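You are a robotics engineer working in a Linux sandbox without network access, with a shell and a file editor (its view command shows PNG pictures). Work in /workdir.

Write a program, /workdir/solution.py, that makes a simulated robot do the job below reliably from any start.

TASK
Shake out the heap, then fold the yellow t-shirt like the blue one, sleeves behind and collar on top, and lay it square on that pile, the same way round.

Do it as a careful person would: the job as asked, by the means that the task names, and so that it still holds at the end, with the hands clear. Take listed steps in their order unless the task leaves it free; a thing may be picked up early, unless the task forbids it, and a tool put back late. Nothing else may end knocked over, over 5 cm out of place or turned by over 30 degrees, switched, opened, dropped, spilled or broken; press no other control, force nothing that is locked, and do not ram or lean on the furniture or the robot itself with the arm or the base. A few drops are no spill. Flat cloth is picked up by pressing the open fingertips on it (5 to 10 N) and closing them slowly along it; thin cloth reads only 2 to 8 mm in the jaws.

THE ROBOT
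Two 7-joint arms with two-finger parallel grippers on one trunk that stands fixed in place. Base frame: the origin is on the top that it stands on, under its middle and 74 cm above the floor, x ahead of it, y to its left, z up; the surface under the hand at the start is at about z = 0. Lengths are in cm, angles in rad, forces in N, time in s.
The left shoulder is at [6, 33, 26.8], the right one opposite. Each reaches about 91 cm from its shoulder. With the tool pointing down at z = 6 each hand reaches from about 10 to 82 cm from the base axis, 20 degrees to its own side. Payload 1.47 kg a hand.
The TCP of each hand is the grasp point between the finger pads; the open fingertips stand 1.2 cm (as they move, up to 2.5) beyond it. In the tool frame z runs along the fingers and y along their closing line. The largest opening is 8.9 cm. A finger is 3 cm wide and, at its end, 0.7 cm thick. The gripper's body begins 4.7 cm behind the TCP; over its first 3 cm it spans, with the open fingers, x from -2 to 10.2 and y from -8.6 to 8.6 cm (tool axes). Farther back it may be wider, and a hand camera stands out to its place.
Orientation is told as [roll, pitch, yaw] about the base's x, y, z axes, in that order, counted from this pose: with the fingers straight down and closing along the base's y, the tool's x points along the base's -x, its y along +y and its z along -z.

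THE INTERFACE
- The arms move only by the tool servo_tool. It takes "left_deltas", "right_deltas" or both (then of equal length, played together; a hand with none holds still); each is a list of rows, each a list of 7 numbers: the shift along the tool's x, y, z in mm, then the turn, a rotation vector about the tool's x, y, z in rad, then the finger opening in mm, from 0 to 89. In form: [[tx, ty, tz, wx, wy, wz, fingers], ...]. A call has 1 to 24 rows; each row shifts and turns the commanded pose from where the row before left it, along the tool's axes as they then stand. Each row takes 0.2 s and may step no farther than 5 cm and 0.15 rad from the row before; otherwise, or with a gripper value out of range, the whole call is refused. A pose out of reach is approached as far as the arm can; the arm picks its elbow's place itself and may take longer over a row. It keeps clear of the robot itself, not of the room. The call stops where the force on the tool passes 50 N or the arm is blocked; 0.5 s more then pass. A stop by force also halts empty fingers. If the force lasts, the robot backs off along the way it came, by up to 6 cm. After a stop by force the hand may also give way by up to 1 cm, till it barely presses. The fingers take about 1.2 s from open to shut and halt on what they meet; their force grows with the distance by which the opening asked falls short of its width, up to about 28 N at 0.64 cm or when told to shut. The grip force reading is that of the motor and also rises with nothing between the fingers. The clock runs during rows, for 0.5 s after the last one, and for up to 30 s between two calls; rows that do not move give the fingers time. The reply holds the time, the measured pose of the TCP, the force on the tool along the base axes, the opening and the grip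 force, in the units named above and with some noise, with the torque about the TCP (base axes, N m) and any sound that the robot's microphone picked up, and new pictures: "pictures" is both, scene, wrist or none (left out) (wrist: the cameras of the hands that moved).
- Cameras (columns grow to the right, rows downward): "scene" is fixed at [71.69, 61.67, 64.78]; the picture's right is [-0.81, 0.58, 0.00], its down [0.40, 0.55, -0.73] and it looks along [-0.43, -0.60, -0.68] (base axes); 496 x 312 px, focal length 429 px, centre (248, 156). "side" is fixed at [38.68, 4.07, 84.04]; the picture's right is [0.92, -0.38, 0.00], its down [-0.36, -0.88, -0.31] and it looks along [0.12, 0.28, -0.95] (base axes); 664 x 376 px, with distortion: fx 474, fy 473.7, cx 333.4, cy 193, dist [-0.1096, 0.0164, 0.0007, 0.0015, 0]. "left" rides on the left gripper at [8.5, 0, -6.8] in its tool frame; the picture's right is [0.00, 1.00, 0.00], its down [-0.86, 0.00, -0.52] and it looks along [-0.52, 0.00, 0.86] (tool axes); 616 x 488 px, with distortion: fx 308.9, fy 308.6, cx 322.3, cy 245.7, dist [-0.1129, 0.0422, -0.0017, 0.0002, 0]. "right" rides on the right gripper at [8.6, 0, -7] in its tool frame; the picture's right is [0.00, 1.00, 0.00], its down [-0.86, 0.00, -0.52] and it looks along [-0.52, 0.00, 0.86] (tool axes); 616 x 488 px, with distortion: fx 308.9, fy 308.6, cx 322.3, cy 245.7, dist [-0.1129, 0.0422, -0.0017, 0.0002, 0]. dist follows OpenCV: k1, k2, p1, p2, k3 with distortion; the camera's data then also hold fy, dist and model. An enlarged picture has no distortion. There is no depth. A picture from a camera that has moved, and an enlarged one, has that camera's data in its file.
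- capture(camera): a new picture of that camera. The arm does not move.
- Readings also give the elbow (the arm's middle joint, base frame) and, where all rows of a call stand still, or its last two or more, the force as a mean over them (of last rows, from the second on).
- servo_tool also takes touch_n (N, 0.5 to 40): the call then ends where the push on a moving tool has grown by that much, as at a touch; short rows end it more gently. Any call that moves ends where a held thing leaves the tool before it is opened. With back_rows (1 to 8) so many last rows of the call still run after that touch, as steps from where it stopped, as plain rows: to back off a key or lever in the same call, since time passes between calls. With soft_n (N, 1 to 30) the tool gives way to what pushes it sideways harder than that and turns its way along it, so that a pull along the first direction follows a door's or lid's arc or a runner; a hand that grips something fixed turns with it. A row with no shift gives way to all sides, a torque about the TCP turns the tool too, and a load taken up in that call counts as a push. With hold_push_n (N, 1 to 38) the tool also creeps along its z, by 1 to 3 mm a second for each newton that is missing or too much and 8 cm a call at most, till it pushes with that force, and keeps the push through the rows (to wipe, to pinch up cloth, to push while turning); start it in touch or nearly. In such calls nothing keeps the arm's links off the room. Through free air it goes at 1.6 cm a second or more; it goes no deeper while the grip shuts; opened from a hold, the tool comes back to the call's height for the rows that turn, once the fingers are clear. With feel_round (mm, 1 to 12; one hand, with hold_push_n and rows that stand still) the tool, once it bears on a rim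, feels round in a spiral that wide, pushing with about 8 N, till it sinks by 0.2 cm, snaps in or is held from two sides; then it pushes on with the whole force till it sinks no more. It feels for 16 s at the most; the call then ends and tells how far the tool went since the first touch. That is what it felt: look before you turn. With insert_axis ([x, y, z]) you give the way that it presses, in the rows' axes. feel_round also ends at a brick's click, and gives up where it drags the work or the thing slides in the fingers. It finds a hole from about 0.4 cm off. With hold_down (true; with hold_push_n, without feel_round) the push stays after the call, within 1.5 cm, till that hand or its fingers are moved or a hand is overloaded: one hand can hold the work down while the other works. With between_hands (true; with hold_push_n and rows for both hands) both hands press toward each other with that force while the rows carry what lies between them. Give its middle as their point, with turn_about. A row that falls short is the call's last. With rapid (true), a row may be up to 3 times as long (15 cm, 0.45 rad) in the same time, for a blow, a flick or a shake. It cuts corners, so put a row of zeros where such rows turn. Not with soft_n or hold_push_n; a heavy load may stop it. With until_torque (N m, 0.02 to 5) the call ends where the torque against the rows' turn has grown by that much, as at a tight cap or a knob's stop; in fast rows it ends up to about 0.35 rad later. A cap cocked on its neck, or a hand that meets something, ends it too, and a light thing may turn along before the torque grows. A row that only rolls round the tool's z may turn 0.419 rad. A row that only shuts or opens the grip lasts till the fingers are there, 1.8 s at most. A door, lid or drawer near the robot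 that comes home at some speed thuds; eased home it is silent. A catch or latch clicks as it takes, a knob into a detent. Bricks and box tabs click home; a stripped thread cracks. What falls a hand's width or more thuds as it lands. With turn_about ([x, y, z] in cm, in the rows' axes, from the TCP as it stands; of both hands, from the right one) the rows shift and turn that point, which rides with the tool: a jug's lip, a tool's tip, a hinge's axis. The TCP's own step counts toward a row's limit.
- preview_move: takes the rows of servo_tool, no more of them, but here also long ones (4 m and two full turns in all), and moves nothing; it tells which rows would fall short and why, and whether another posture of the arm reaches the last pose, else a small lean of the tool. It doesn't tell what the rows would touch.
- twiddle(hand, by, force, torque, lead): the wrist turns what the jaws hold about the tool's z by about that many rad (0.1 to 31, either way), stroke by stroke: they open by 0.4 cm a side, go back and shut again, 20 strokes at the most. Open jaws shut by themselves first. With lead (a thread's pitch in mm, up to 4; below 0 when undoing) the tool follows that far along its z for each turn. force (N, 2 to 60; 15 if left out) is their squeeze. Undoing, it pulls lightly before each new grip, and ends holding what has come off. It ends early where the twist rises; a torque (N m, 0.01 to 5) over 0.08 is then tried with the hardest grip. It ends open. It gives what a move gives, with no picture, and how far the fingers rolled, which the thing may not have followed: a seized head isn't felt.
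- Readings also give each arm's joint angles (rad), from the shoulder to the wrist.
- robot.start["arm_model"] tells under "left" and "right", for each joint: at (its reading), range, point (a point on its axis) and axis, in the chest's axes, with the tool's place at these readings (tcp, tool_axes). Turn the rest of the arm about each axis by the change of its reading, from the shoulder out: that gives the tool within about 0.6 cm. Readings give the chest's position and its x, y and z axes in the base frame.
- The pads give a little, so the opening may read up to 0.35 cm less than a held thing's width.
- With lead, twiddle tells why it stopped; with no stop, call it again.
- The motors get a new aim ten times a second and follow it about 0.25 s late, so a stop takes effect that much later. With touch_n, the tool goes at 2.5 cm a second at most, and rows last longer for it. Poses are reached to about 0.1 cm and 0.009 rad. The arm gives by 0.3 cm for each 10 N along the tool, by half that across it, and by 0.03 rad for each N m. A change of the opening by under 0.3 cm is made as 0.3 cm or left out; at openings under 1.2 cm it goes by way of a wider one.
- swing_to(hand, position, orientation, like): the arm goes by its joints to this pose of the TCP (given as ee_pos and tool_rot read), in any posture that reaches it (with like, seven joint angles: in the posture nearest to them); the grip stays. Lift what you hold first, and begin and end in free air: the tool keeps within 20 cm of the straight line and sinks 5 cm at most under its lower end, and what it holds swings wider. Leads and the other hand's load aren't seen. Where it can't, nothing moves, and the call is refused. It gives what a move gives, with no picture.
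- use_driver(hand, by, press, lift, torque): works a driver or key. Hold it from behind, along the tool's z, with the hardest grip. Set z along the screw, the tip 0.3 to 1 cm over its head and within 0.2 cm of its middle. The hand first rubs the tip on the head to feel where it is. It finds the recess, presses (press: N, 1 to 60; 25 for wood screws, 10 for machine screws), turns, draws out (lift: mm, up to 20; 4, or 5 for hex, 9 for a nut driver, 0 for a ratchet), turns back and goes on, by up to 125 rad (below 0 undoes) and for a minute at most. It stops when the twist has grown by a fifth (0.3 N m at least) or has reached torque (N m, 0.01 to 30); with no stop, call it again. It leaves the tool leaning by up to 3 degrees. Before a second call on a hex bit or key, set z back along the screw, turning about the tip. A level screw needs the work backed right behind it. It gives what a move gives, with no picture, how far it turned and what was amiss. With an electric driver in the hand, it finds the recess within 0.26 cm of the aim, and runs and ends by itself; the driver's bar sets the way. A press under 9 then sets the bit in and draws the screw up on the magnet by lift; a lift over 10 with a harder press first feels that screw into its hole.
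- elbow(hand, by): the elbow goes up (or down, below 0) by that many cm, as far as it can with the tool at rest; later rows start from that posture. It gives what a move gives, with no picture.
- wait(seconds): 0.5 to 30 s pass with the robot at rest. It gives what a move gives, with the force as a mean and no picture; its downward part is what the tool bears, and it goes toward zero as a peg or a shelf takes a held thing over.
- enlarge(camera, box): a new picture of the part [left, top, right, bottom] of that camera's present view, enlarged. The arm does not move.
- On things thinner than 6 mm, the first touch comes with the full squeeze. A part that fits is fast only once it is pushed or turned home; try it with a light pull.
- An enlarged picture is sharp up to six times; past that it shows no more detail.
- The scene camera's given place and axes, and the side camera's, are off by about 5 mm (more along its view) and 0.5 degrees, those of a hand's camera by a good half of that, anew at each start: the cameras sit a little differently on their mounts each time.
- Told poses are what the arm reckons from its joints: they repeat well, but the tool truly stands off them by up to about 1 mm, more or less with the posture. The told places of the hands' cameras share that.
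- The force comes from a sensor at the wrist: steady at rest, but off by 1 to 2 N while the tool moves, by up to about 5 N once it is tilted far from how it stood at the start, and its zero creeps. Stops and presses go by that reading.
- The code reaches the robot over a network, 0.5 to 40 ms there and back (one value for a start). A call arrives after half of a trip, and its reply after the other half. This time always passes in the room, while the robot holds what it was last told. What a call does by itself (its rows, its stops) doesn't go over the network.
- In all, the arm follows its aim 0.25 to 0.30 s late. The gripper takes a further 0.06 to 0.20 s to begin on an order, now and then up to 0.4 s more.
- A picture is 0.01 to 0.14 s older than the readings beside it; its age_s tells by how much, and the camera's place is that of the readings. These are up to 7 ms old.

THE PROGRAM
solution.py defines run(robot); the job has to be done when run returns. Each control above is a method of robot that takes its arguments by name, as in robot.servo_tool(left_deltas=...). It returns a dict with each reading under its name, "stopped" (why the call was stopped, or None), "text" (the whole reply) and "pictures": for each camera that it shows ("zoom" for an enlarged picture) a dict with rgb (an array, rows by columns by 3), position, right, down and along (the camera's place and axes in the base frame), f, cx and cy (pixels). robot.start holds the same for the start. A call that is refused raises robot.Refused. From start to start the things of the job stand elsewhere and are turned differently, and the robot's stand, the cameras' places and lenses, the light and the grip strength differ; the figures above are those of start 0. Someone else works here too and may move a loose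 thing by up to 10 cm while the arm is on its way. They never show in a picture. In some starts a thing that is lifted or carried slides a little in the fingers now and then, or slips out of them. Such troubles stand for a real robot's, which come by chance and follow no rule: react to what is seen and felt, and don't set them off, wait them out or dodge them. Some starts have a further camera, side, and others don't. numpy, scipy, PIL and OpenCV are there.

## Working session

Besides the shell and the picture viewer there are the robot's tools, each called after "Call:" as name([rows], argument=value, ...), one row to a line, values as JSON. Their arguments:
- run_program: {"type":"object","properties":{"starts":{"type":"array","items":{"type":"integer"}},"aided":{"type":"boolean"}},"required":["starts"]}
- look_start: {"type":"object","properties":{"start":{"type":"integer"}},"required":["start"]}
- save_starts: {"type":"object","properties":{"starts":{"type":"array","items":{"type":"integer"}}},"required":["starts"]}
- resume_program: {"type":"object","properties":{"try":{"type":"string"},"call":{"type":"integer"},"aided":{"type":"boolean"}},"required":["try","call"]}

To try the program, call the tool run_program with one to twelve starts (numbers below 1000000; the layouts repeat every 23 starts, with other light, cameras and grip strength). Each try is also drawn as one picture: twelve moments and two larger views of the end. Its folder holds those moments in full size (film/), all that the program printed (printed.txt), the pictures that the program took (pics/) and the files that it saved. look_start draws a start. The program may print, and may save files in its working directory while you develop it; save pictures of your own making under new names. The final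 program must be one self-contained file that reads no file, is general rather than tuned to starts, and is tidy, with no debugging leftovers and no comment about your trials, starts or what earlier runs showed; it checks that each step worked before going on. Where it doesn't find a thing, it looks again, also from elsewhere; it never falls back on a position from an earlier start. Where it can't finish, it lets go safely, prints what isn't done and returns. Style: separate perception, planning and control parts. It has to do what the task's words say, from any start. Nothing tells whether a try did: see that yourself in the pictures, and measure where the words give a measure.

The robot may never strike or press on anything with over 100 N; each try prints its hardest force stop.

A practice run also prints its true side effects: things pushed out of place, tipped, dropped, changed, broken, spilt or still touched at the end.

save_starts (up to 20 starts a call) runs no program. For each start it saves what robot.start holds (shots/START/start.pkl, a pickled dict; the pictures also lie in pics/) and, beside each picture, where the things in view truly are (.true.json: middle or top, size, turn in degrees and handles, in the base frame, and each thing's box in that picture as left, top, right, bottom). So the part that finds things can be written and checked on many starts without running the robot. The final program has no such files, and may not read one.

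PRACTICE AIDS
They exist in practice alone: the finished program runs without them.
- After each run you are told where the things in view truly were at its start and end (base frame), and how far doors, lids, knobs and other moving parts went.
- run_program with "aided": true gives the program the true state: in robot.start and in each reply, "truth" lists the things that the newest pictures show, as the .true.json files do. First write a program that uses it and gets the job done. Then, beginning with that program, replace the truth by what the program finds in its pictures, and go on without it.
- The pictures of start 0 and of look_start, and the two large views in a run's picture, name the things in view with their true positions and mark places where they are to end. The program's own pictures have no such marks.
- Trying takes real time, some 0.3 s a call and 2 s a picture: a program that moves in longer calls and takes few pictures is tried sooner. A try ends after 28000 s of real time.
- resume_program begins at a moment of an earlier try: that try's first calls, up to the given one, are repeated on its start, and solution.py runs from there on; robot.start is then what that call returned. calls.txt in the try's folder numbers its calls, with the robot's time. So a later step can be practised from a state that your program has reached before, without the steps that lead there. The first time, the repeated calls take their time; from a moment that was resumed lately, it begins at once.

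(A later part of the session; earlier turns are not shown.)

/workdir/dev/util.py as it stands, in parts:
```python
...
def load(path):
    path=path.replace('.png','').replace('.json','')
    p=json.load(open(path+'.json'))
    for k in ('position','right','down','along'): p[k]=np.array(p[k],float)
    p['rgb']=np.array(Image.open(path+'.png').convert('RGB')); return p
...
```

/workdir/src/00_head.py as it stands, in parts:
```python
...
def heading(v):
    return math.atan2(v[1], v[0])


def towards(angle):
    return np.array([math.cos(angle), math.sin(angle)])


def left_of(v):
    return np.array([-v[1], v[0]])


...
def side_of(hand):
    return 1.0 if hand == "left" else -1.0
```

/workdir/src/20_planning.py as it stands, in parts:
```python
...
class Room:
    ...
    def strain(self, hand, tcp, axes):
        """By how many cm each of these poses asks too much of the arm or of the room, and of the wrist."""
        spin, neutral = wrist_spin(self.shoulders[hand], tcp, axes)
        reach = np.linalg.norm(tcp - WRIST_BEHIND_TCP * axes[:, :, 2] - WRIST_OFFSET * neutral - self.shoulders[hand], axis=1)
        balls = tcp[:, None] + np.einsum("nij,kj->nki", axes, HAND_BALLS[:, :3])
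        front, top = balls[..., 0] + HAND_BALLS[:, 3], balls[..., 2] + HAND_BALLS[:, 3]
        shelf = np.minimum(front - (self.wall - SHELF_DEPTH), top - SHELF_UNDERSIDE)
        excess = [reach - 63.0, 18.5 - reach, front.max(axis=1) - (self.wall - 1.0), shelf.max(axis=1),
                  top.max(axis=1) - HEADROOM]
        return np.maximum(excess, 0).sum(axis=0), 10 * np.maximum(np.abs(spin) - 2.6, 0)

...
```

```bash
cd /workdir; cat src/50_skills.py src/60_job.py
```

```text
class Skills:
    """Looking, pinching, shaking and laying, with one hand or with both."""

    def __init__(self, robot):
        self.hands = Hands(robot)
        self.room = Room({h: self.hands.arm[h].shoulder for h in HANDS}, wall=68.0)
        self.facing = {h: 0.0 for h in HANDS}

    def poses(self, tips, lean=None, grip=SHUT, **more):
        """A leg that brings the fingertips of some hands to points."""
        leg = {h: self.room.pose(h, tip, self.facing[h], (lean or {}).get(h, (0.0, 0.0)), grip) for h, tip in tips.items()}
        if max(pose.strain for pose in leg.values()) > 2.5:
            raise Trouble("a place is out of reach")
        return {**leg, **more}

    def rest(self, hand):
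        return self.room.pose(hand, (31, side_of(hand) * 38, 27), 0.0, grip=OPEN)

    def clearing(self, hands):
        """Legs that take empty hands up from the cloth and out to their own sides."""
        low = [h for h in hands if self.hands.tip(h)[2] < 16]
        up = {h: Pose(at(self.hands.pose(h).p, max(11.0, self.hands.pose(h).p[2]))) for h in low}
        aside = {h: self.room.pose(h, (35, side_of(h) * 20, 20), 0.0, grip=OPEN) for h in low}
        return [up, aside] if low else []

    def view(self, hand, eye, target, height):
        """A map of the table from a hand's camera, the other hand out of the way unless it holds something."""
        free = [h for h in HANDS if not self.hands.holds(h)]
        leg = {h: viewing_pose(eye, at(target, 0.0)) if h == hand else self.rest(h) for h in free}
        self.hands.move(*self.clearing(free), leg)
        return TopView(self.hands.picture(hand), height, self.hands.pose(hand))

    def pinch(self, grasps):
        """Takes the cloth over its edges: the inner fingers press and stay, the outer ones close on them."""
        hands = self.hands
        for hand, grasp in grasps.items():
            self.facing[hand] = grasp.facing
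        down = {h: grasp.pose(self.room, h) for h, grasp in grasps.items()}
        if max(pose.strain for pose in down.values()) > 1.0:
            raise Trouble("the cloth is out of reach")

        def above(by):
            return {h: replace(pose, p=pose.p + UP * by) for h, pose in down.items()}

        idle = [h for h in HANDS if h not in grasps and not hands.holds(h)]
        near = {h: self.room.pose(h, (min(pose.p[0], 44), pose.p[1] + side_of(h) * 7, 21), grasps[h].facing, grip=pose.grip)
                for h, pose in down.items() if np.linalg.norm(hands.pose(h).p - pose.p) > 20}
        hands.move(*([{**near, **{h: self.rest(h) for h in idle}}] if near else []),
                   above(8.0), {**above(1.2), "step": 3.0}, {**above(0.0), "step": 0.6})
        here = {h: hands.pose(h) for h in grasps}
        hands.play({h: [Pose(here[h].p + at(grasp.inward, 0) * grasp.opening / 20 * shut * self.FOLLOW, here[h].axes,
                             grasp.opening * (1 - shut)) for shut in (0, 0, 0.25, 0.5, 0.75, 1, 1)]
                    for h, grasp in grasps.items()}, hold_push_n=7.0)
        weak = [h for h in grasps if hands.reading[h + "_grasp_force"] < 14]
        if weak:
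            hands.play({h: [replace(hands.pose(h), grip=grip) for grip in (3.2, SHUT, SHUT)] for h in weak})
        self.check_hold(grasps)

    FOLLOW = 1.0

    def check_hold(self, holding):
        if not all(self.hands.holds(h) for h in holding):
            raise Trouble("a hand holds no cloth")

    def shake(self, holding, offsets):
        here = {h: self.hands.pose(h) for h in holding}
        self.hands.play({h: [replace(pose, p=pose.p + offset) for offset in np.array(offsets, float)]
                         for h, pose in here.items()}, rapid=True)
        self.check_hold(holding)

    def stretch(self, longest):
        """Draws the hands apart till the cloth between them is taut; returns its span."""
        left, right = (self.hands.tip(h) for h in HANDS)
        more = longest - np.linalg.norm(left - right)
        if more > 1:
            self.hands.move({h: Pose(self.hands.pose(h).p + unit(left - right) * side_of(h) * more / 2) for h in HANDS},
                            step=0.5, touch_n=2.5)
        self.check_hold(HANDS)
        return np.linalg.norm(self.hands.tip("left") - self.hands.tip("right"))

    def release(self, outwards, wipe=4.5):
        """Opens and strokes outwards just over the cloth, which lays down the edge that was held."""
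        hands = self.hands
        here = {h: hands.pose(h) for h in outwards}

        def leg(way, height, grip):
            return {h: Pose(pose.p + at(outwards[h] * way, height + grip / 20 * abs(pose.axes[2, 1])), grip=grip)
                    for h, pose in here.items()}

        hands.play({h: [replace(pose, p=here[h].p)] for h, pose in leg(0.0, 0.0, 14.0).items() for pose in [pose.after(here[h])]})
        room = min(self.room_ahead(h, outwards[h], wipe) for h in outwards)
        hands.move({**leg(room, 0.0, 34.0), "step": 1.2}, leg(room, 6.0, 34.0))

    def room_ahead(self, hand, direction, way):
        """How far a hand can go in a direction, up to a given way."""
        pose, ways = self.hands.pose(hand), np.linspace(0.0, way, 10)
        strain, _ = self.room.strain(hand, pose.p + np.outer(ways, at(direction, 0)), np.tile(pose.axes, (len(ways), 1, 1)))
        return ways[np.argmax(ways - 20 * np.maximum(strain - strain[0] - 0.3, 0))]


class Job(Skills):
    """The steps of the task; each looks first, acts on what it saw and leaves both hands empty."""

    def __init__(self, robot):
        super().__init__(robot)
        self.pile = self.pile_top = self.centre = self.ends = None
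        self.shaken = False

    # ---- finding things

    def survey(self):
        """Finds the wall and the pile, and from them the free part of the table."""
        hands = self.hands
        hands.move({h: Pose((min(p[0], 36.0), side_of(h) * max(side_of(h) * p[1], 22.0), 30.0))
                    for h in HANDS for p in [hands.pose(h).p]})
        hands.swing("right", viewing_pose((36, -30, 44), (33, -38, 0)))
        hands.swing("left", viewing_pose((42, 22, 42), (50, 22, 0)))
        wall = find_wall(TopView(hands.picture("left"), 0.0, hands.pose("left")))
        self.room.wall = wall or self.room.wall
        self.find_pile()
        self.centre = np.array([min(self.room.wall, 72.0) - 34.5, max(0.0, self.pile.centre[1] + 40.0)])

    def find_pile(self):
        """Measures the top shirt of the pile from two places."""
        for hand, y in (("right", -38), ("right", -52), ("right", -10), ("left", 20), ("left", 40)):
            first = find_pile(self.view(hand, (36, y + 8, 44), (33, y), 3.0))
            if first is None:
                continue
            x, y = first.centre
            hand = "right" if y < 0 else "left"
            second = find_pile(self.view(hand, (x + 4, y, 38), (x - 1, y), 3.0))
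            if second is None or second.cut_off:
                continue
            baseline = np.linalg.norm(np.subtract(first.view.picture["position"], second.view.picture["position"])[:2])
            if first.cut_off or baseline < 12:
                first = find_pile(self.view(hand, (x + 8, y - side_of(hand) * 16, 40), (x, y), 3.0))
            if first is None:
                continue
            self.pile_top = float(np.clip(height_between(first, second), 1.0, 12.0)) + 0.9
            self.pile = folded_box(find_pile(TopView(second.view.picture, self.pile_top - 0.5, second.view.gripper)))
            return
        raise Trouble("the blue shirt was not found")

    def look(self, near=None, eye=54.0, height=0.5, hand="left"):
        """The whole outline of the yellow shirt; where it is not in full view, from other places too."""
        places = [self.centre if near is None else near] + [self.centre + (x, y) for x in (14, -5) for y in (24, -24)]
        for x, y in places:
            for _ in range(3):
                ahead = min(x + 3, 42.0 if eye > 40 else 56.0)
                shape = find_shirt(self.view(hand, (ahead, y, eye), (x - 0.2 * eye, y), height))
                if shape is None:
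                    break
                if not shape.cut_off:
                    return shape
                x, y = (shape.outline.min(axis=0) + shape.outline.max(axis=0)) / 2
            eye = 54.0
        raise Trouble("the yellow shirt was not found")

    # ---- shaking out

    @property
    def shirt_length(self):
        return 2 * self.pile.length + 1.0

    @property
    def shirt_width(self):
        return 0.75 * self.shirt_length

    def flatten(self):
        """Shakes the shirt out till it lies flat on its face, collar towards the robot."""
        near, fresh = self.centre + (16, 22), True
        for _ in range(12):
            shape = self.look(near, *((38.0, 1.0) if near is not None else ()))
            body = find_body(shape, self.shirt_width)
            size = self.shirt_length * self.shirt_width
            hem_free = body is not None and body.misfit < 2.0 and shape.area > 0.72 * size
            flat = hem_free and body.length > 0.9 * self.shirt_length and shape.area > 0.9 * size
            ends, self.ends, near = self.ends, None, None
            try:
                if flat and self.shaken and shape.printed < 15 and body.rise[0] < -0.95:
                    return shape, body
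                if flat and shape.printed >= 15 and body.rise[0] < -0.7:
                    self.turn_round(shape, body)
                elif hem_free:
                    self.spread_by_hem(shape, body)
                elif ends is not None:
                    self.spread_by_apex(shape, ends)
                elif fresh:
                    near = self.spread_by_tips(shape, farthest_tips(shape))
                    fresh = near is not None
                else:
                    self.spread_by_tail(shape, tip_towards(shape, np.linalg.norm(shape.outline - shape.centre, axis=1)))
            except Trouble:
                self.let_go()
        raise Trouble("the shirt does not lie flat")

    def pair(self, left, right):
        """Settles two grasps that are to be lifted side by side; returns them and their strain."""
        by, y = squaring_turn(left.spot, right.spot), self.centre[1]
        chosen = {h: aim_freely(self.room, h, grasp, [((x, y + side_of(h) * 18, z), by) for x, z in ((15, 35), (55, 1))], rival.spot)
                  for h, grasp, rival in (("left", left, right), ("right", right, left))}
        return {h: grasp for h, (grasp, _) in chosen.items()}, max(strain for _, strain in chosen.values())

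    def spread_by_tips(self, shape, tips):
        """Spreads the shirt between two tips, or, if they are out of reach, draws it in and tells where to."""
        grasps, strain = self.pair(*(tip_grasp(shape, tip) for tip in tips))
        if strain > 0.5:
            return self.draw_in(shape, tips)
        self.pinch(grasps)
        self.spread(0.8 * self.shirt_length, stretch=True)
        return None

    def draw_in(self, shape, tips):
        """Drags the shirt by its leading tip to where both hands reach it."""
        way = self.centre + (8, 6) - shape.centre
        for tip in sorted(tips, key=lambda p: -p @ way):
            hand = "left" if tip[1] > self.centre[1] - 5 else "right"
            grasp, strain = aim_freely(self.room, hand, tip_grasp(shape, tip), [(at(tip + way, 1), 0.0)])
            if strain <= 0.5:
                break
        self.pinch({hand: grasp})
        self.hands.move(self.poses({hand: at(grasp.spot + 0.1 * way, 3.0)}), self.poses({hand: at(grasp.spot + way, 3.0)}),
                        self.poses({hand: at(grasp.spot + 1.05 * way, 0.6)}), step=2.5)
        self.release({hand: -grasp.inward})
        return shape.centre + way

    def spread_by_apex(self, shape, ends):
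        """Goes on from a shirt that was spread between two ends and does not show its hem."""
        depths = np.abs((shape.outline - ends[0]) @ left_of(unit(ends[1] - ends[0])))
        apex = tip_towards(shape, depths)
        if depths.max() > 0.55 * self.shirt_length and np.linalg.norm(ends[1] - ends[0]) > 0.95 * self.shirt_length:
            far = tip_towards(shape, np.linalg.norm(shape.outline - apex, axis=1))
            self.spread_by_tips(shape, sorted((apex, far), key=lambda p: -p[1]))
        else:
            self.spread_by_tail(shape, apex)

    def spread_by_tail(self, shape, tip):
        """Dangles the shirt from one tip and spreads it between that and the end that hangs lowest."""
        options = [(*aim_freely(self.room, h, tip_grasp(shape, tip), [(at(self.centre + (0, side_of(h) * 24), 1), 0.0)]), h)
                   for h in HANDS]
        grasp, _, hand = min(options, key=lambda o: o[1] - 0.01 * side_of(o[2]) * (tip[1] - self.centre[1]))
        self.pinch({hand: grasp})
        self.trail(hand)
        helper, held = other(hand), self.hands.tip(hand)[:2]
        x, y = self.centre + (0, side_of(helper) * 12)
        shape = find_shirt(self.view(helper, (x + 3, y, 42), (x - 3, y), 0.8))
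        if shape is None:
            raise Trouble("the shirt's end was not found")
        tail = tip_towards(shape, np.linalg.norm(shape.outline - held, axis=1))
        self.pinch({helper: aim_freely(self.room, helper, tip_grasp(shape, tail))[0]})
        self.spread(0.8 * self.shirt_length, stretch=True)

    def trail(self, hand):
        """Shakes the shirt from one hand and draws it out across the table."""
        side, (x, y), hang = side_of(hand), self.centre, 1.25 * self.shirt_length
        start, lean = self.hands.tip(hand), {hand: (0.35, -side * 0.75)}
        up = self.poses({hand: at(start + 0.1 * (at(self.centre, 0) - start), max(start[2], 14.0))})
        self.facing[hand] = -side * 1.0
        self.hands.move({**up, other(hand): self.rest(other(hand))}, self.poses({hand: (x, y + side * 4, 34)}),
                        self.poses({hand: (x, y - side * 10, hang + 1)}, lean))
        self.shake([hand], [(0, 0, 5), (0, 0, 5), (0, 0, -5), (0, 0, -5)] * 3 + [(0, 0, 0)] * 2)
        self.facing[hand] = -side * math.pi / 2
        self.hands.move(self.poses({hand: (x, y - side * 22, hang - 4)}, lean), self.poses({hand: (x + 2, y + side * 4, 18)}),
                        self.poses({hand: (x + 3, y + side * 24, 2)}))
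        self.check_hold([hand])

    def hem_grasps(self, shape, body, swapped=False):
        grasps = [edge_grasp(shape, body.point(5.0, side * (body.width / 2 - 2.3)), -body.rise) for side in (1, -1)]
        grasps.sort(key=lambda grasp: grasp.edge[0] if swapped else -grasp.edge[1])
        return dict(zip(HANDS, grasps))

    def spread_by_hem(self, shape, body, swapped=False):
        grasps = self.hem_grasps(shape, body, swapped)
        by = squaring_turn(grasps["left"].spot, grasps["right"].spot)
        for hand, grasp in grasps.items():
            later = [((x, self.centre[1] + side_of(hand) * 14, z), by) for x, z in ((12, 42), (56, 1))]
            aim(self.room, hand, grasp, later, grasps[other(hand)].spot)
        self.pinch(grasps)
        self.spread(self.shirt_length - 2.0, stretch=False)

    def turn_round(self, shape, body):
        """Drags the hem a quarter turn round, and spreads the shirt with the hands on the other corners."""
        grasps = self.hem_grasps(shape, body)
        span = np.linalg.norm(grasps["left"].spot - grasps["right"].spot) - 1.0
        first, pivot = heading(-body.rise), self.centre + (1, 10)

        def tips(angle, radius, z):
            outward = towards(angle)
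            return {h: at(pivot + outward * radius + left_of(outward) * side_of(h) * span / 2, z) for h in HANDS}

        for hand, grasp in grasps.items():
            aim(self.room, hand, grasp, [(tips(-math.pi / 2, 20, 1)[hand], -math.pi / 2 - first)], grasps[other(hand)].spot)
        self.pinch(grasps)
        legs = [self.poses({h: at(grasp.spot, 5.0) for h, grasp in grasps.items()})]
        for angle, radius, z in ((-0.5, 15, 8), (-1.0, 12, 8), (-math.pi / 2, 10, 6), (-math.pi / 2, 20, 0.6)):
            self.facing = {h: grasp.facing + angle - first for h, grasp in grasps.items()}
            legs.append(self.poses(tips(angle, radius, z)))
        self.hands.move(*legs)
        self.release({h: towards(-math.pi / 2) for h in HANDS})
        turned = Body(pivot + (0, -22), towards(math.pi / 2), body.width, body.length, 0.0)
        self.spread_by_hem(self.look(), turned, swapped=True)

    def spread(self, hang, stretch):
        """Lifts what both hands hold, shakes it out between them and draws it flat on to the table."""
        hands, (x, y) = self.hands, self.centre
        tips = {h: hands.tip(h) for h in HANDS}
        middle = (tips["left"] + tips["right"]) / 2
        span = np.linalg.norm((tips["left"] - tips["right"])[:2]) - 0.6

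        def both(ahead, z):
            return self.poses({h: (ahead, y + side_of(h) * span / 2, z) for h in HANDS})

        up = self.poses({h: at(0.98 * tip + 0.02 * middle + 0.1 * (at(self.centre, 0) - middle), 10.0) for h, tip in tips.items()})
        by = squaring_turn(tips["left"], tips["right"])
        self.facing = {h: facing + by for h, facing in self.facing.items()}
        hands.move(up, both(0.3 * middle[0] + 0.7 * x, 20.0), both(x - 7, hang + 2))
        for _ in range(2 if stretch else 1):
            span = self.stretch(1.25 * self.shirt_length) - 0.5 if stretch else span
            self.shake(HANDS, [(5, 0, 3), (5, 0, 3), (-5, 0, -2), (-5, 0, -2)] * 2 + [(0, 0, 0)] * 2)
            if span > self.shirt_length:
                break
        self.shaken = True
        end = x + self.shirt_length / 2 - 2.0
        start = max(12.0, end - hang - 8.0)
        hands.move(both(start, hang + 2), *(both(start + way, z + 0.7) for way, z in laying_path(hang, end - start)))
        self.check_hold(HANDS)
        self.ends = [hands.tip(h)[:2] for h in HANDS]
        self.release({h: towards(0.0) for h in HANDS})

    def let_go(self):
        """Sets down whatever the hands still hold and opens them."""
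        hands = self.hands
        holding = [h for h in HANDS if hands.holds(h)]
        empty = [h for h in HANDS if h not in holding]
        if empty:
            hands.play({h: [replace(hands.pose(h), grip=40.0)] for h in empty})
        if len(holding) == 1 and hands.tip(holding[0])[2] > 12:
            hands.move(*self.clearing(empty), {h: self.rest(h) for h in empty})
            self.trail(holding[0])
        elif holding:
            hands.move(self.poses({h: at(hands.tip(h), min(hands.tip(h)[2], 4.0)) for h in holding}))
        if holding:
            hands.play({h: [replace(hands.pose(h), grip=40.0)] for h in holding})

    # ---- folding

    SIDE_LEAN = 0.0

    def fold_over(self, grasps, ends, landing, lean=0.0):
        """Pinches edges of the cloth and lays them over to the far side of a fold."""
        self.pinch(grasps)
        paths = {h: folding_path(grasp.spot, ends[h], landing) for h, grasp in grasps.items()}
        onward = {h: unit(ends[h] - grasp.spot) for h, grasp in grasps.items()}
        count = len(next(iter(paths.values())))
        self.hands.move(*(self.poses({h: path[k] for h, path in paths.items()},
                                     {h: np.add(grasps[h].lean, -onward[h] * lean * (k + 1) / count) for h in grasps})
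                          for k in range(count)), step=3.0)
        self.check_hold(grasps)
        self.release(onward)

    def fold_side(self, shape, body, side, landing):
        """Folds one side of the body, with its sleeve, on to the back."""
        outward, line = left_of(body.rise) * side, self.pile.width / 2 + 0.4
        up, across = body.local(shape.outline).T
        tip = np.argmax(np.where(up > 0.55 * body.length, side * across, -np.inf))
        sleeve = edge_grasp(shape, body.point(np.clip(up[tip] - 2.5, 0.63 * body.length, 0.74 * body.length)), outward)
        corner = edge_grasp(shape, body.point(2.6), outward, depth=2.0)
        near = "left" if outward[1] > 0 else "right"
        grasps = {near: sleeve, other(near): corner}
        ends = {h: grasp.spot - 2 * outward * (side * body.local(grasp.spot)[1] - line) for h, grasp in grasps.items()}
        for hand, grasp in grasps.items():
            aim(self.room, hand, grasp, [(at(ends[hand], 1), 0.0)], grasps[other(hand)].spot)
        self.fold_over(grasps, ends, landing, self.SIDE_LEAN)

    def fold_in_half(self, shape, strip):
        """Lays the shoulders over on to the hem; the strip's axis points to the hem."""
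        along = strip.local(shape.points)[:, 0]
        line = (np.percentile(along, 0.3) + strip.length / 2) / 2 + 0.5
        grasps = {}
        for hand in HANDS:
            grasp = edge_grasp(shape, strip.point(0.0, side_of(hand) * (strip.width / 2 - 2.2)), -strip.axis, depth=2.8, thickness=0.5)
            grasps[hand] = replace(grasp, facing=heading(strip.axis) + side_of(hand) * math.pi / 2,
                                   lean=-left_of(strip.axis) * side_of(hand) * 0.1)
        ends = {h: grasp.spot + 2 * strip.axis * (line - strip.local(grasp.spot)[0]) for h, grasp in grasps.items()}
        self.fold_over(grasps, ends, 1.8, 0.2)

    def fold(self, shape, body):
        neck = neck_of(shape, body)
        body = replace(body, rise=unit(neck - body.hem))
        self.fold_side(shape, body, 1, 1.1)
        shape = self.look()
        self.fold_side(shape, body, -1, 1.4)
        shape = self.look(height=1.0)
        self.fold_in_half(shape, fit_box(shape, -body.rise))
        shape = self.look(body.point(10), 36.0, 1.5)
        return shape, fit_box(shape, -body.rise)

    # ---- stacking

    CARRY = (0.0, 4.0)

    def stack(self, shape, packet):
        """Carries the folded shirt by one edge and lays it on the pile."""
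        hand = "right" if self.pile.centre[1] < 0 else "left"
        angle, depth = self.CARRY
        outward, onward = (towards(heading(box.axis) + angle) for box in (packet, self.pile))
        grasp = edge_grasp(shape, packet.centre, outward, depth=depth, gap=1.5, thickness=0.8)
        end = self.pile.point(*packet.local(grasp.spot))
        hang = -((shape.points - grasp.spot) @ outward).min()
        by = wrap(heading(onward) - heading(outward))
        aim(self.room, hand, grasp, [(at(end, self.pile_top), by), (at(end - onward * hang, self.pile_top + hang), by)])
        self.pinch({hand: grasp})
        clear = self.pile_top + hang + 4.0
        legs = [self.poses({hand: at(grasp.spot - outward * hang * back, z)}) for back, z in ((0.08, 0.3 * hang), (0.6, hang), (0.8, clear))]
        self.facing[hand] += by
        start, lean = end - onward * (hang + 1.0), {hand: -onward * 0.4}
        legs.append(self.poses({hand: at(start, clear)}, lean))
        self.hands.move(*legs, step=3.0)
        self.check_hold([hand])
        self.hands.move(*(self.poses({hand: at(start + onward * way, self.pile_top + 1.3 + z)}, lean)
                          for way, z in laying_path(hang, hang + 1.0)), step=2.0)
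        self.check_hold([hand])
        self.release({hand: onward})
```

```bash
cd /workdir; cat mk.sh dev/dbg.py dev/dbg2.py dev/e6.py dev/mock.py dev/lib.py dev/show.py
```

```text
cd /workdir; cat src/*.py dev/dbg.py $@ > solution.py; python3 -m py_compile solution.py; date

# ---- development only
import time as _time, pickle as _pickle, os as _os, traceback as _tb
_T0 = _time.time()
_LOG = open("log.txt", "a", buffering=1)
def log(*a):
    print(*[np.round(x, 2).tolist() if isinstance(x, (np.ndarray, float)) else x for x in a], file=_LOG)
_call = Hands.call
Hands.n = 0
Hands.truth = None
def _logged(s, control, **a):
    try:
        rep = _call(s, control, **a)
    except Exception as e:
        log("REFUSED", control, e); raise
    s.n += 1
    if rep.get("truth"):
        for t in rep["truth"]:
            if t["name"].startswith("yellow"): s.truth = t
    l = s.reading
    f = lambda v, n=1: ",".join("%.*f" % (n, x) for x in v)
    if control in ("capture", "enlarge"):
        t = s.truth
        log("#%d pic %s" % (s.n, a.get("camera")), *([t["own_corners"], t["neck"], t["lies_open"]] if t else []))
    else:
        opts = {k: v for k, v in a.items() if not k.endswith("deltas") and k not in ("like", "orientation", "position")}
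        n = len(a.get("left_deltas") or a.get("right_deltas") or [])
        hs = [h for h in HANDS if h + "_deltas" in a or a.get("hand") == h or control == "wait"]
        log("#%d %s %d %s t=%.1f w=%.0f" % (s.n, control[:5], n, opts or "", l["t"], _time.time() - _T0), " | ".join("%s p %s F %s w %.2f g %.0f q %s" % (h[0], f(l[h + "_ee_pos"]), f(l[h + "_contact_force"]), l[h + "_width"], l[h + "_grasp_force"], f(l[h + "_joint angles"])) for h in hs), ("STOP " + rep["stopped"][:110]) if rep.get("stopped") else "")
        for line in rep["text"].splitlines():
            if not line.startswith(("t:", "left", "right", "chest", "stopped")): log("     !", line[:200])
    return rep
Hands.call = _logged
START = int(_os.getcwd().split("start")[-1].split("_")[0]) if "start" in _os.getcwd() else -1
_views = [0]
def dump(tag, view, shape=None, marks=(), lines=(), truth=None):
    im = np.clip(view.rgb, 0, 255).astype(np.uint8)[..., ::-1].copy()
    im[~view.seen] //= 3
    if shape is not None:
        cv2.polylines(im, [to_cells(shape.outline).round().astype(np.int32)], True, (255, 0, 255), 1)
    for l in lines: cv2.polylines(im, [to_cells(np.array(l)[:, :2]).round().astype(np.int32)], True, (255, 255, 0), 1)
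    for m in marks: cv2.circle(im, tuple(int(v) for v in to_cells(np.array(m[:2]))), 5, (0, 0, 255), 2)
    if truth:
        for k, m in zip("HHSSN", truth["own_corners"] + [truth["neck"]]):
            cv2.putText(im, k, tuple(int(v) for v in to_cells(np.array(m[:2])) + (-5, 5)), 0, 0.5, (255, 0, 0), 2)
    _views[0] += 1
    cv2.imwrite("v%02d_%s.png" % (_views[0], tag), im)
    _pickle.dump((dict(view.picture), view.gripper and (view.gripper.p, view.gripper.axes, view.gripper.grip), truth), open("v%02d_%s.pkl" % (_views[0], tag), "wb"))
def resumed(robot):
    if "arm_model" not in robot.start:
        robot.start["arm_model"] = _pickle.load(open("/workdir/shots/%d/start.pkl" % (START % 23), "rb"))["arm_model"]
    H = Hands(robot)
    for h in HANDS: H.grip[h] = min(89.0, H.width(h) * 10) if H.width(h) > 1.6 else 0.0
    for t in robot.start.get("truth") or []:
        if t["name"].startswith("yellow"): H.truth = t
    return H
def _wrap(name):
    f = getattr(Job, name)
    def g(s, *a, **k):
        log("==", name, *[x for x in a if isinstance(x, (int, float, str))])
        try: r = f(s, *a, **k)
        except Trouble as e:
            log("== trouble in", name, e); raise
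        return r
    setattr(Job, name, g)
for _n in [n for n in vars(Job) if callable(getattr(Job, n)) and not n.startswith("_") and n not in ("pair", "hem_grasps", "look")]: _wrap(_n)
_look = Job.look
def _looked(s, *a, **k):
    shape = _look(s, *a, **k)
    b = find_body(shape, s.shirt_width)
    log("== look", _views[0] + 1, "area", shape.area, "print", shape.printed, *(("w", b.width, "l", b.length, "m", b.misfit, "rise", b.rise, "hem", b.hem) if b else ()))
    dump("look", shape.view, shape, truth=s.hands.truth)
    return shape
Job.look = _looked
_pinch = Skills.pinch
def _pinched(s, grasps):
    for h, g in grasps.items(): log("== pinch", h, g.edge, g.inward, "facing", float(g.facing))
    return _pinch(s, grasps)
Skills.pinch = _pinched
def run(robot):
    J = Job(robot)
    V = START % 12
    J.FOLLOW = 0.0 if V % 4 == 3 else 1.0
    J.SIDE_LEAN = 0.45 if V % 2 else 0.0
    J.CARRY = [(0.0, 4.0), (0.0, 6.0), (-math.pi / 2, 4.5)][V % 3]
    try:
        J.survey()
        log("pile", J.pile.centre, J.pile.axis, J.pile.length, J.pile.width, J.pile_top, "wall", J.room.wall, J.centre)
        shape, body = J.flatten()
        shape, packet = J.fold(shape, body)
        log("packet", packet.centre, packet.axis, packet.length, packet.width, packet.overhang(shape.outline))
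        J.stack(shape, packet)
        shape = J.look(J.pile.centre, 38.0, J.pile_top + 1.5, "right")
        packet = fit_box(shape, J.pile.axis)
        log("final", J.pile.local(packet.centre), wrap(heading(packet.axis) - heading(J.pile.axis)), packet.length, packet.width, packet.overhang(shape.outline), J.pile.overhang(shape.outline))
    except Trouble as e:
        log("TROUBLE", e)
"""kinematic stand-in: checks rows, reach, shelf; draws a fixed polygon"""
import sys, os, pickle, json, numpy as np, cv2, shutil
from scipy.spatial.transform import Rotation as Rot
src=open('/workdir/solution.py').read()
st=int(sys.argv[1]) if len(sys.argv)>1 else 8
d=f'/tmp/mock_start{st}'; shutil.rmtree(d,ignore_errors=True); os.makedirs(d); os.chdir(d)
G={'__name__':'sol'}; exec(compile(src,'/workdir/solution.py','exec'),G)
D=np.diag([-1.,1,-1])
half=[(0,0),(14,0),(14,24),(19.5,22.5),(23.5,31),(14,37),(6,39.5),(0,38.5)]
poly=np.array(half+[(-x,y) for x,y in half[-2:0:-1]],float)
SH=np.stack([61-poly[:,1],poly[:,0]+0],1)
PILE=np.array([float(v) for v in os.environ.get('PILE','0,-9').split(',')]); WALL=71.3; YC=max(0,PILE[1]+0.5)
HEAP=np.array([float(v) for v in os.environ.get('HEAP','55,27').split(',')])
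SEQ=os.environ.get('SEQ','heap,T,flat,side1,strip,packet,done').split(',')
half=[(0,0),(16,0),(16,24),(20,23.5),(24,33),(6,42),(0,41)]
poly=np.array(half+[(-x,y) for x,y in half[-2:0:-1]],float)
F=lambda P:np.stack([58-np.array(P,float)[:,1],np.array(P,float)[:,0]+YC],1)
SHAPES=dict(heap=HEAP+np.array([[3,-12.5],[9,-6],[9,2],[5,8],[-5.4,11],[-9,6.5],[-8,-1],[-3,-9]]),T=F([(-16,34),(16,34),(16,9),(24,3),(23,1),(-23,1),(-24,3),(-16,9)]),flat=F(poly),up=F(poly),
  side1=F(np.c_[np.maximum(poly[:,0],-8.8),poly[:,1]]),strip=F(np.c_[np.clip(poly[:,0],-8.8,8.8),np.where(poly[:,1]>30,np.maximum(poly[:,1],40.5),poly[:,1])]),packet=F([(-8.8,-1),(8.8,-1),(8.8,20),(-8.8,20)]),done=np.array([[17,-31],[38,-31],[38,-48],[17,-48.]])+PILE,
  kite=F([(25,2),(-25,2),(-15,32),(-5,28)]),tri=F([(25,2),(-25,2),(0,20)]),tail=F([(24,18),(-24,20),(0,28)]),turned=np.stack([38.5+poly[:,0],YC-12+poly[:,1]],1))
class Refused(Exception): pass
class Mock:
    Refused=Refused
    def __init__(s):
        s.start=pickle.load(open(f'/workdir/shots/{st%23}/start.pkl','rb')); s.r={k:v for k,v in s.start.items() if k not in('pictures','arm_model')}
        s.arm={h:G['Arm'](s.start['arm_model'][h],np.array([0,0,26.8])) for h in('left','right')}
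        s.r['truth']=[{'name':'yellow t-shirt','own_corners':[[57,15,0],[57,-15,0],[30,23.5,0],[30,-23.5,0]],'neck':[22.5,0,0],'lies_open':1,'centre':[38,3,0]}]; s.n=0; s.start['truth']=s.r['truth']
    def pose(s,h): return np.array(s.r[h+'_ee_pos'],float),Rot.from_euler('xyz',s.r[h+'_tool_rot']).as_matrix()@D
    def set(s,h,p,R): s.r[h+'_ee_pos']=list(p); s.r[h+'_tool_rot']=list(Rot.from_matrix(R@D).as_euler('xyz'))
    def check(s,h,p,R,warn):
        q,e=s.arm[h].posture(p,R); s.r[h+'_joint angles']=list(q)
        tcp,T,P,A=s.arm[h].forward(q)
        if e>0.3: warn.setdefault(h+' reach',(p.round(1),R[:,2].round(2),round(e,1),q.round(2)))
        if abs(q[6])>2.85 and s.n>1: warn.setdefault(h+' q7',(p.round(1),q.round(2)))
        if q[3]>3.06: warn.setdefault(h+' q4',(p.round(1),q.round(2)))
        balls=[(p+R@[0,0,-27],5.5),(P[4],6),(p+R@[8.5,0,-7.5],3),(p+R@[0,0,-12],5.5),(p+R@[0,0,-20],5),((P[3]+P[4])/2,6),(P[3],7)]
        for c,r in balls:
            if np.hypot(max(0,50.5-c[0]),max(0,62-c[2]))<r: warn.setdefault(h+' shelf',(p.round(1),c.round(1)))
            if c[0]+r>WALL: warn.setdefault(h+' wall',(p.round(1),c.round(1)))
            if c[2]-r<0: warn.setdefault(h+' table',(p.round(1),c.round(1)))
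            if c[2]+r>82: warn.setdefault(h+' high',(p.round(1),c.round(1)))
            if np.hypot(c[0],c[1])<r+6: warn.setdefault(h+' pole',(p.round(1),c.round(1)))
        s.balls[h]=balls
        if len(s.balls)==2:
            m=min(np.linalg.norm(a-b)-ra-rb for a,ra in s.balls['left'] for b,rb in s.balls['right'])
            if m<1: warn.setdefault('arms',(h,p.round(1),round(m,1)))
    balls={}; k=0; was=False
    def stage(s): return SEQ[min(s.k,len(SEQ)-1)]
    def shape(s): return SHAPES[s.stage()]
    def rep(s,dt,**k):
        s.n+=1; s.r['t']+=dt; return dict(s.r,stopped=None,text='',**k)
    def servo_tool(s,left_deltas=None,right_deltas=None,rapid=False,**kw):
        warn={}; rows={h:r for h,r in(('left',left_deltas),('right',right_deltas)) if r}
        n=len(next(iter(rows.values()))); assert 1<=n<=24 and all(len(r)==n for r in rows.values())
        json.dumps(kw)
        for i in range(n):
            for h,rr in rows.items():
                r=rr[i]; k=3 if rapid else 1; p,R=s.pose(h)
                if np.linalg.norm(r[:3])>50*k or np.linalg.norm(r[3:6])>0.15*k or not 0<=r[6]<=89: raise Refused(f'row {i} {h} {np.round(r,3)}')
                p=p+R@r[:3]/10; R=R@Rot.from_rotvec(r[3:6]).as_matrix(); s.set(h,p,R); s.r[h+'_width']=max(r[6]/10,0.45); s.r[h+'_grasp_force']=25 if r[6]<3 else 0
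                if i%2==(n-1)%2: s.check(h,p,R,warn)
        now=any(s.r[h+'_width']<0.5 for h in s.arm)
        if s.was and not now: s.k+=1
        s.was=now
        for k,v in warn.items(): print('call',s.n+1,k,*v)
        return s.rep(n*0.2+0.5)
    def swing_to(s,hand,position,orientation,like=None):
        s.set(hand,np.array(position),Rot.from_euler('xyz',orientation).as_matrix()@D); w={}; s.check(hand,*s.pose(hand),w)
        for k,v in w.items(): print('swing',k,*v)
        return s.rep(4)
    def wait(s,seconds): return s.rep(seconds)
    def preview_move(s,**k): return s.rep(0)
    def capture(s,camera):
        pic=dict(s.start['pictures'][camera])
        if camera in s.arm:
            p,R=s.pose(camera); pic.update(position=p+R@[8.5,0,-6.8],right=R@[0,1,0],down=R@[-.856,0,-.517],along=R@[-.517,0,.856])
            im=np.zeros_like(pic['rgb']); im[:]=(180,145,110)
            for P,z,c in((np.array([[17,-31],[38,-31],[38,-35],[36.5,-39.5],[38,-44],[38,-48],[17,-48.]])+PILE,3.5,(60,120,200)),(s.shape(),0.3,(200,160,30)))+((((np.array([[30,-4],[38,-4],[38,4],[30,4.]])+[0,YC],0.3,(40,60,140)),)) if s.stage()=='up' else ())+((np.array([[31,-36],[36,-36],[36,-43],[31,-43.]])+PILE,3.5,(45,95,165)),(np.array([[WALL,-70],[90,-70],[90,60],[WALL,60.]]),0,(110,140,120))):
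                P=np.vstack([np.linspace(a,b,16) for a,b in zip(P,np.roll(P,-1,0))])
                uv=G['project'](pic,np.c_[P,np.full(len(P),z)]); uv=uv[uv[:,0]>-3e3]
                if len(uv)>2: cv2.fillPoly(im,[uv.astype(np.int32)],c)
            pic['rgb']=im
        return s.rep(0.05,pictures={camera:pic})
m=Mock(); G['run'](m); print('done calls',m.n,'t',round(m.r['t']))
import glob,pickle,re,os,cv2,numpy as np,sys
G={'__name__':'sol'}
exec(compile(''.join(open(f).read() for f in sorted(glob.glob('/workdir/src/*.py'))),'sol','exec'),G)
globals().update({k:v for k,v in G.items() if not k.startswith('__')})
def views(pat,height=0.5):
    fs=sorted(glob.glob('/workdir/runs/'+pat+'.pkl'),key=lambda f:(f.split('/')[-2][:3],int(re.findall(r'start(\d+)',f)[0]),f))
    for f in fs:
        pic,g,truth=pickle.load(open(f,'rb'))[:3]
        yield f.split('/')[-2].replace('_start','/')+' '+f.split('/')[-1][1:-4],TopView(pic,height,g and Pose(*g)),truth
def canvas(v):
    im=np.clip(v.rgb,0,255).astype(np.uint8)[...,::-1].copy(); im[~v.seen]//=3; return im
def line(im,pts,c=(255,0,255),closed=False): cv2.polylines(im,[(to_cells(np.array(pts)[:,:2])*8).round().astype(np.int32)],closed,c,1,cv2.LINE_AA,3)
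def dot(im,p,c=(0,0,255)): cv2.circle(im,tuple(int(x) for x in to_cells(np.array(p[:2]))),4,c,2)
def crop(im,c,r,name,size=320):
    u,v=to_cells(np.array(c)); n=int(2*r/CELL)
    o=cv2.resize(cv2.getRectSubPix(im,(n,n),(float(u),float(v))),(size,size),interpolation=cv2.INTER_AREA if n>size else cv2.INTER_CUBIC)
    for k,t in enumerate(name.split('\n')): cv2.putText(o,t,(3,13+15*k),0,0.45,(255,255,255),1)
    return o
def montage(ims,out='a'):
    c=max(1,1600//ims[0].shape[1]); ims=list(ims)
    while len(ims)%c: ims.append(ims[0]*0)
    cv2.imwrite('/workdir/view/'+out+'.png',np.vstack([np.hstack(ims[i:i+c]) for i in range(0,len(ims),c)]))
import sys,time; sys.path.insert(0,'/workdir/dev')
from lib import *
ims=[]
for n,v,t in views(sys.argv[1]):
    t0=time.time(); s=find_shirt(v); im=canvas(v); line(im,s.outline,closed=True)
    b=find_body(s,30); txt=''
    if b:
        txt='w%.1f l%.1f m%.1f'%(b.width,b.length,b.misfit)
        if b.misfit<4: line(im,[b.point(18,b.width/2),b.point(0,b.width/2),b.point(0,-b.width/2),b.point(18,-b.width/2)],(255,255,0)); dot(im,neck_of(s,b))
    ims.append(crop(im,s.centre,int(sys.argv[2]),'%s\n%s\nA%.0f P%.0f %s wall %s'%(n,txt,s.area,s.printed,'CUT'*int(s.cut_off),find_wall(v) and round(find_wall(v),1)),int(sys.argv[3])))
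print(time.time()-t0)
montage(ims)
```

View /workdir/start0/pics/000_scene.png

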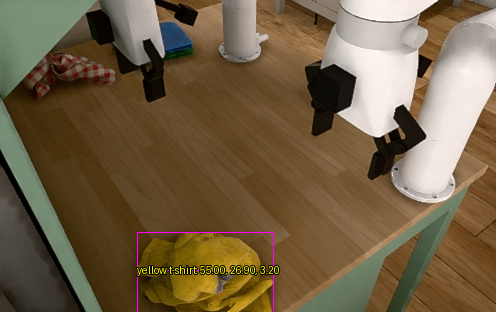

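```bash
cd /workdir; python3 - <<'E'
import pickle
s=pickle.load(open('shots/0/start.pkl','rb'))
print(s['arm_model']['left']['range'])
E
cat shots/0/pics/*scene*.true.json | head -c 2500; ls runs/008_start2 runs/008_start2/film; ls shots
```

```text
[[-3.05433, 3.05433], [-2.02458, 2.05949], [-3.05433, 3.05433], [-0.05236, 3.15905], [-3.05433, 3.05433], [-1.65806, 3.10669], [-3.05433, 3.05433]]
{"time_s": 0.0, "things": [{"name": "yellow t-shirt", "centre": [55.0, 26.9, 3.2], "corners": [[57.9, 14.4, 0.8], [64.2, 21.0, 0.2], [49.6, 37.8, 0.3], [45.9, 33.4, 0.4]], "top_z": 11.1, "own_corners": [[47.2, 27.6, 0.1], [54.4, 27.3, 0.1], [58.4, 16.3, 0.1], [50.8, 35.3, 0.1]], "lies_open": 0.2, "neck": [63.0, 23.3, 0.5], "box": [137, 232, 273, 312]}]}runs/008_start2:
calls.txt
film
film.png
log.txt
pics
printed.txt
solution.py
v01_side.pkl
v01_side.png
v02_side.pkl
v02_side.png
v03_half.pkl
v03_half.png

runs/008_start2/film:
00_0s.png
01_16s.png
02_30s.png
03_52s.png
04_71s.png
05_93s.png
06_105s.png
07_131s.png
08_153s.png
09_178s.png
10_188s.png
11_209s.png
0
1
10
11
12
13
14
15
16
17
18
19
2
20
21
22
3
4
5
6
7
8
9
```

```bash
cd /workdir; python3 - <<'E'
import re
p='src/60_job.py'; s=open(p).read()
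old=s[s.index("            grasps[hand] = replace(grasp, facing=heading(strip.axis)"):s.index("        ends = {h: grasp.spot + 2 * strip.axis")]
new='''            slant = heading(strip.axis) - side_of(hand) * 0.25
            grasps[hand] = replace(grasp, inward=towards(slant), facing=slant + side_of(hand) * math.pi / 2,
                                   lean=-left_of(strip.axis) * side_of(hand) * 0.1)
'''
s=s.replace(old,new).replace("strip.width / 2 - 2.2)), -strip.axis","strip.width / 2 - 1.8)), -strip.axis")
open(p,'w').write(s)
p='src/20_planning.py'; s=open(p).read()
s=s.replace("np.abs(spin) - 2.6","np.abs(spin) - 2.7")
open(p,'w').write(s)
E
sh mk.sh dev/dbg2.py dev/e6.py; for s in 0 1 2; do echo "--- $s"; python3 dev/mock.py $s; grep -E "trouble|TROUBLE|final|packet" /tmp/mock_start$s/log.txt; done
```

```text
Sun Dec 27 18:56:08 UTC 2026
--- 0
call 35 arms right [27.8  2.4  6.9] 1.0
call 37 arms right [27.8  7.8  9.5] -0.3
call 38 arms left [55.4  1.1 11. ] 0.1
call 42 arms left [27.9  0.4 10. ] 1.0
call 44 arms left [27.9 -5.4  3.8] 0.4
call 45 arms left [27.9 -7.6 11. ] -0.9
done calls 62 t 147
packet [48.7, 0.1] [1.0, 0.0] 20.2 17.0 0.0
final [0.5, 0.1] 0.0 17.8 14.4 0.0 -1.0
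--- 1
call 35 arms right [27.8 -3.3 11.7] -0.3
call 36 arms left [55.4 -2.3  3.6] 0.8
call 37 arms right [27.8  6.6  3.9] 1.0
call 38 arms left [55.4  2.2 11. ] -1.2
call 42 arms left [27.9  3.5 11.9] -1.6
call 43 arms left [27.9 -4.2  3.9] 0.6
call 44 arms left [27.9 -6.4  4.2] 0.6
call 45 arms left [27.9 -8.7 11. ] -2.0
done calls 62 t 146
packet [48.7, 0.1] [1.0, 0.0] 20.2 17.0 0.0
final [0.5, 0.1] 0.0 17.8 14.4 0.0 -1.0
--- 2
call 35 arms right [27.8  2.4  6.9] 1.0
call 37 arms right [27.8  7.8  9.5] -0.3
call 38 arms left [55.4  1.1 11. ] 0.1
call 42 arms left [27.9  0.4 10. ] 1.0
call 44 arms left [27.9 -5.4  3.8] 0.4
call 45 arms left [27.9 -7.6 11. ] -0.9
done calls 62 t 145
packet [48.7, 0.1] [1.0, 0.0] 20.2 17.0 0.0
final [0.5, 0.1] 0.0 17.8 14.4 0.0 -1.0
```

```bash
cd /workdir; t(){ echo "--- $*"; env $* python3 dev/mock.py 0 2>&1 | tail -12; grep -E "trouble|TROUBLE|final|== (spread|draw|turn|trail|let)" /tmp/mock_start0/log.txt | tr '\n' ';'; echo; }; t SEQ=heap,T,up,turned,flat,side1,strip,packet,done; t SEQ=heap,kite,T,flat,side1,strip,packet,done PILE=3,0 ; t SEQ=heap,tri,T,flat,side1,strip,packet,done HEAP=62,35 PILE=-2,-10;  t SEQ=heap,heap,T,flat,side1,strip,packet,done HEAP=62,40 PILE=5,5
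```

```text
--- SEQ=heap,T,up,turned,flat,side1,strip,packet,done
call 35 arms left [56.4 10.6 10.4] -0.1
call 38 arms right [ 26.1 -15.2  12.3] 0.8
call 44 arms right [48.8 -9.3 14.1] -0.2
call 53 arms right [27.8  2.4  6.9] 1.0
call 55 arms right [27.8  7.8  9.5] -0.3
call 56 arms left [55.4  1.1 11. ] 0.1
call 60 arms left [27.9  0.4 10. ] 1.0
call 62 arms left [27.9 -5.4  3.8] 0.4
call 63 arms left [27.9 -7.6 11. ] -0.9
done calls 80 t 197
== spread_by_tips;== spread 34.08;== spread_by_hem;== spread 40.6;== turn_round;== spread_by_hem;== spread 40.6;final [0.5, 0.1] 0.0 17.8 14.4 0.0 -1.0;
--- SEQ=heap,kite,T,flat,side1,strip,packet,done PILE=3,0
call 47 arms right [28.   2.9  6.9] 0.6
call 49 arms right [28.   8.3  3.5] 0.8
call 50 arms left [55.4  1.5 11. ] -0.2
call 54 arms left [27.8 -1.6  7.2] 0.9
call 56 arms left [27.8 -4.8  3.8] 0.6
call 57 arms left [27.8 -7.1 11. ] -0.6
done calls 74 t 176
== spread_by_tips;== spread 34.08;== spread_by_apex;== spread_by_tips;== spread 34.08;== spread_by_hem;== spread 40.6;final [0.5, 0.1] 0.0 17.8 14.4 0.0 -1.0;
--- SEQ=heap,tri,T,flat,side1,strip,packet,done HEAP=62,35 PILE=-2,-10
call 28 right high [36.1  8.4 61.7] [27.7 -9.6 79.9]
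call 53 arms left [55.4 -3.6  3.5] 1.0
call 55 arms right [27.8  7.6  9.5] -0.2
call 56 arms left [55.4  0.9 11. ] 0.2
call 60 arms left [27.9 -2.   7.2] 0.7
call 62 arms left [27.9 -5.2  3.8] 0.4
call 63 arms left [27.9 -7.4 11. ] -0.8
done calls 80 t 194
== spread_by_tips;== spread 33.82;== spread_by_apex;== spread_by_tail;== trail right;== spread 33.82;== spread_by_hem;== spread 40.28;final [0.48, 0.0] 0.0 18.0 14.4 0.0 -0.84;
--- SEQ=heap,heap,T,flat,side1,strip,packet,done HEAP=62,40 PILE=5,5
call 35 left high [36.1 -2.8 62.1] [27.7 15.2 80.3]
call 39 arms right [44.  20.5 23.3] -0.3
call 42 left q7 [29.9 25.9 38.5] [ 0.29 -0.74 -0.    2.21  0.    1.67 -2.88]
call 43 left q7 [29.9 29.3 38.5] [ 0.15 -0.77 -0.    2.22  0.    1.69 -3.01]
call 43 left reach [29.9 32.2 38.5] [ 0.  0. -1.] 0.5 [ 0.14 -0.78 -0.06  2.23 -0.04  1.69 -3.05]
call 44 left reach [34.9 32.2 41.5] [ 0.  0. -1.] 1.0 [ 0.15 -0.58 -0.08  2.02 -0.04  1.7  -3.05]
call 44 left q7 [34.9 32.2 41.5] [ 0.15 -0.58 -0.08  2.02 -0.04  1.7  -3.05]
done calls 44 t 99
== spread_by_tips;== spread 34.08;== spread_by_apex;== spread_by_tail;== trouble in spread_by_tail the cloth is out of reach;== trouble in spread_by_apex the cloth is out of reach;== let_go;== spread_by_tail;== trail left;== spread 34.08;== trouble in spread a place is out of reach;== trouble in spread_by_tail a place is out of reach;== let_go;== trouble in let_go a place is out of reach;== trouble in flatten a place is out of reach;TROUBLE a place is out of reach;
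```

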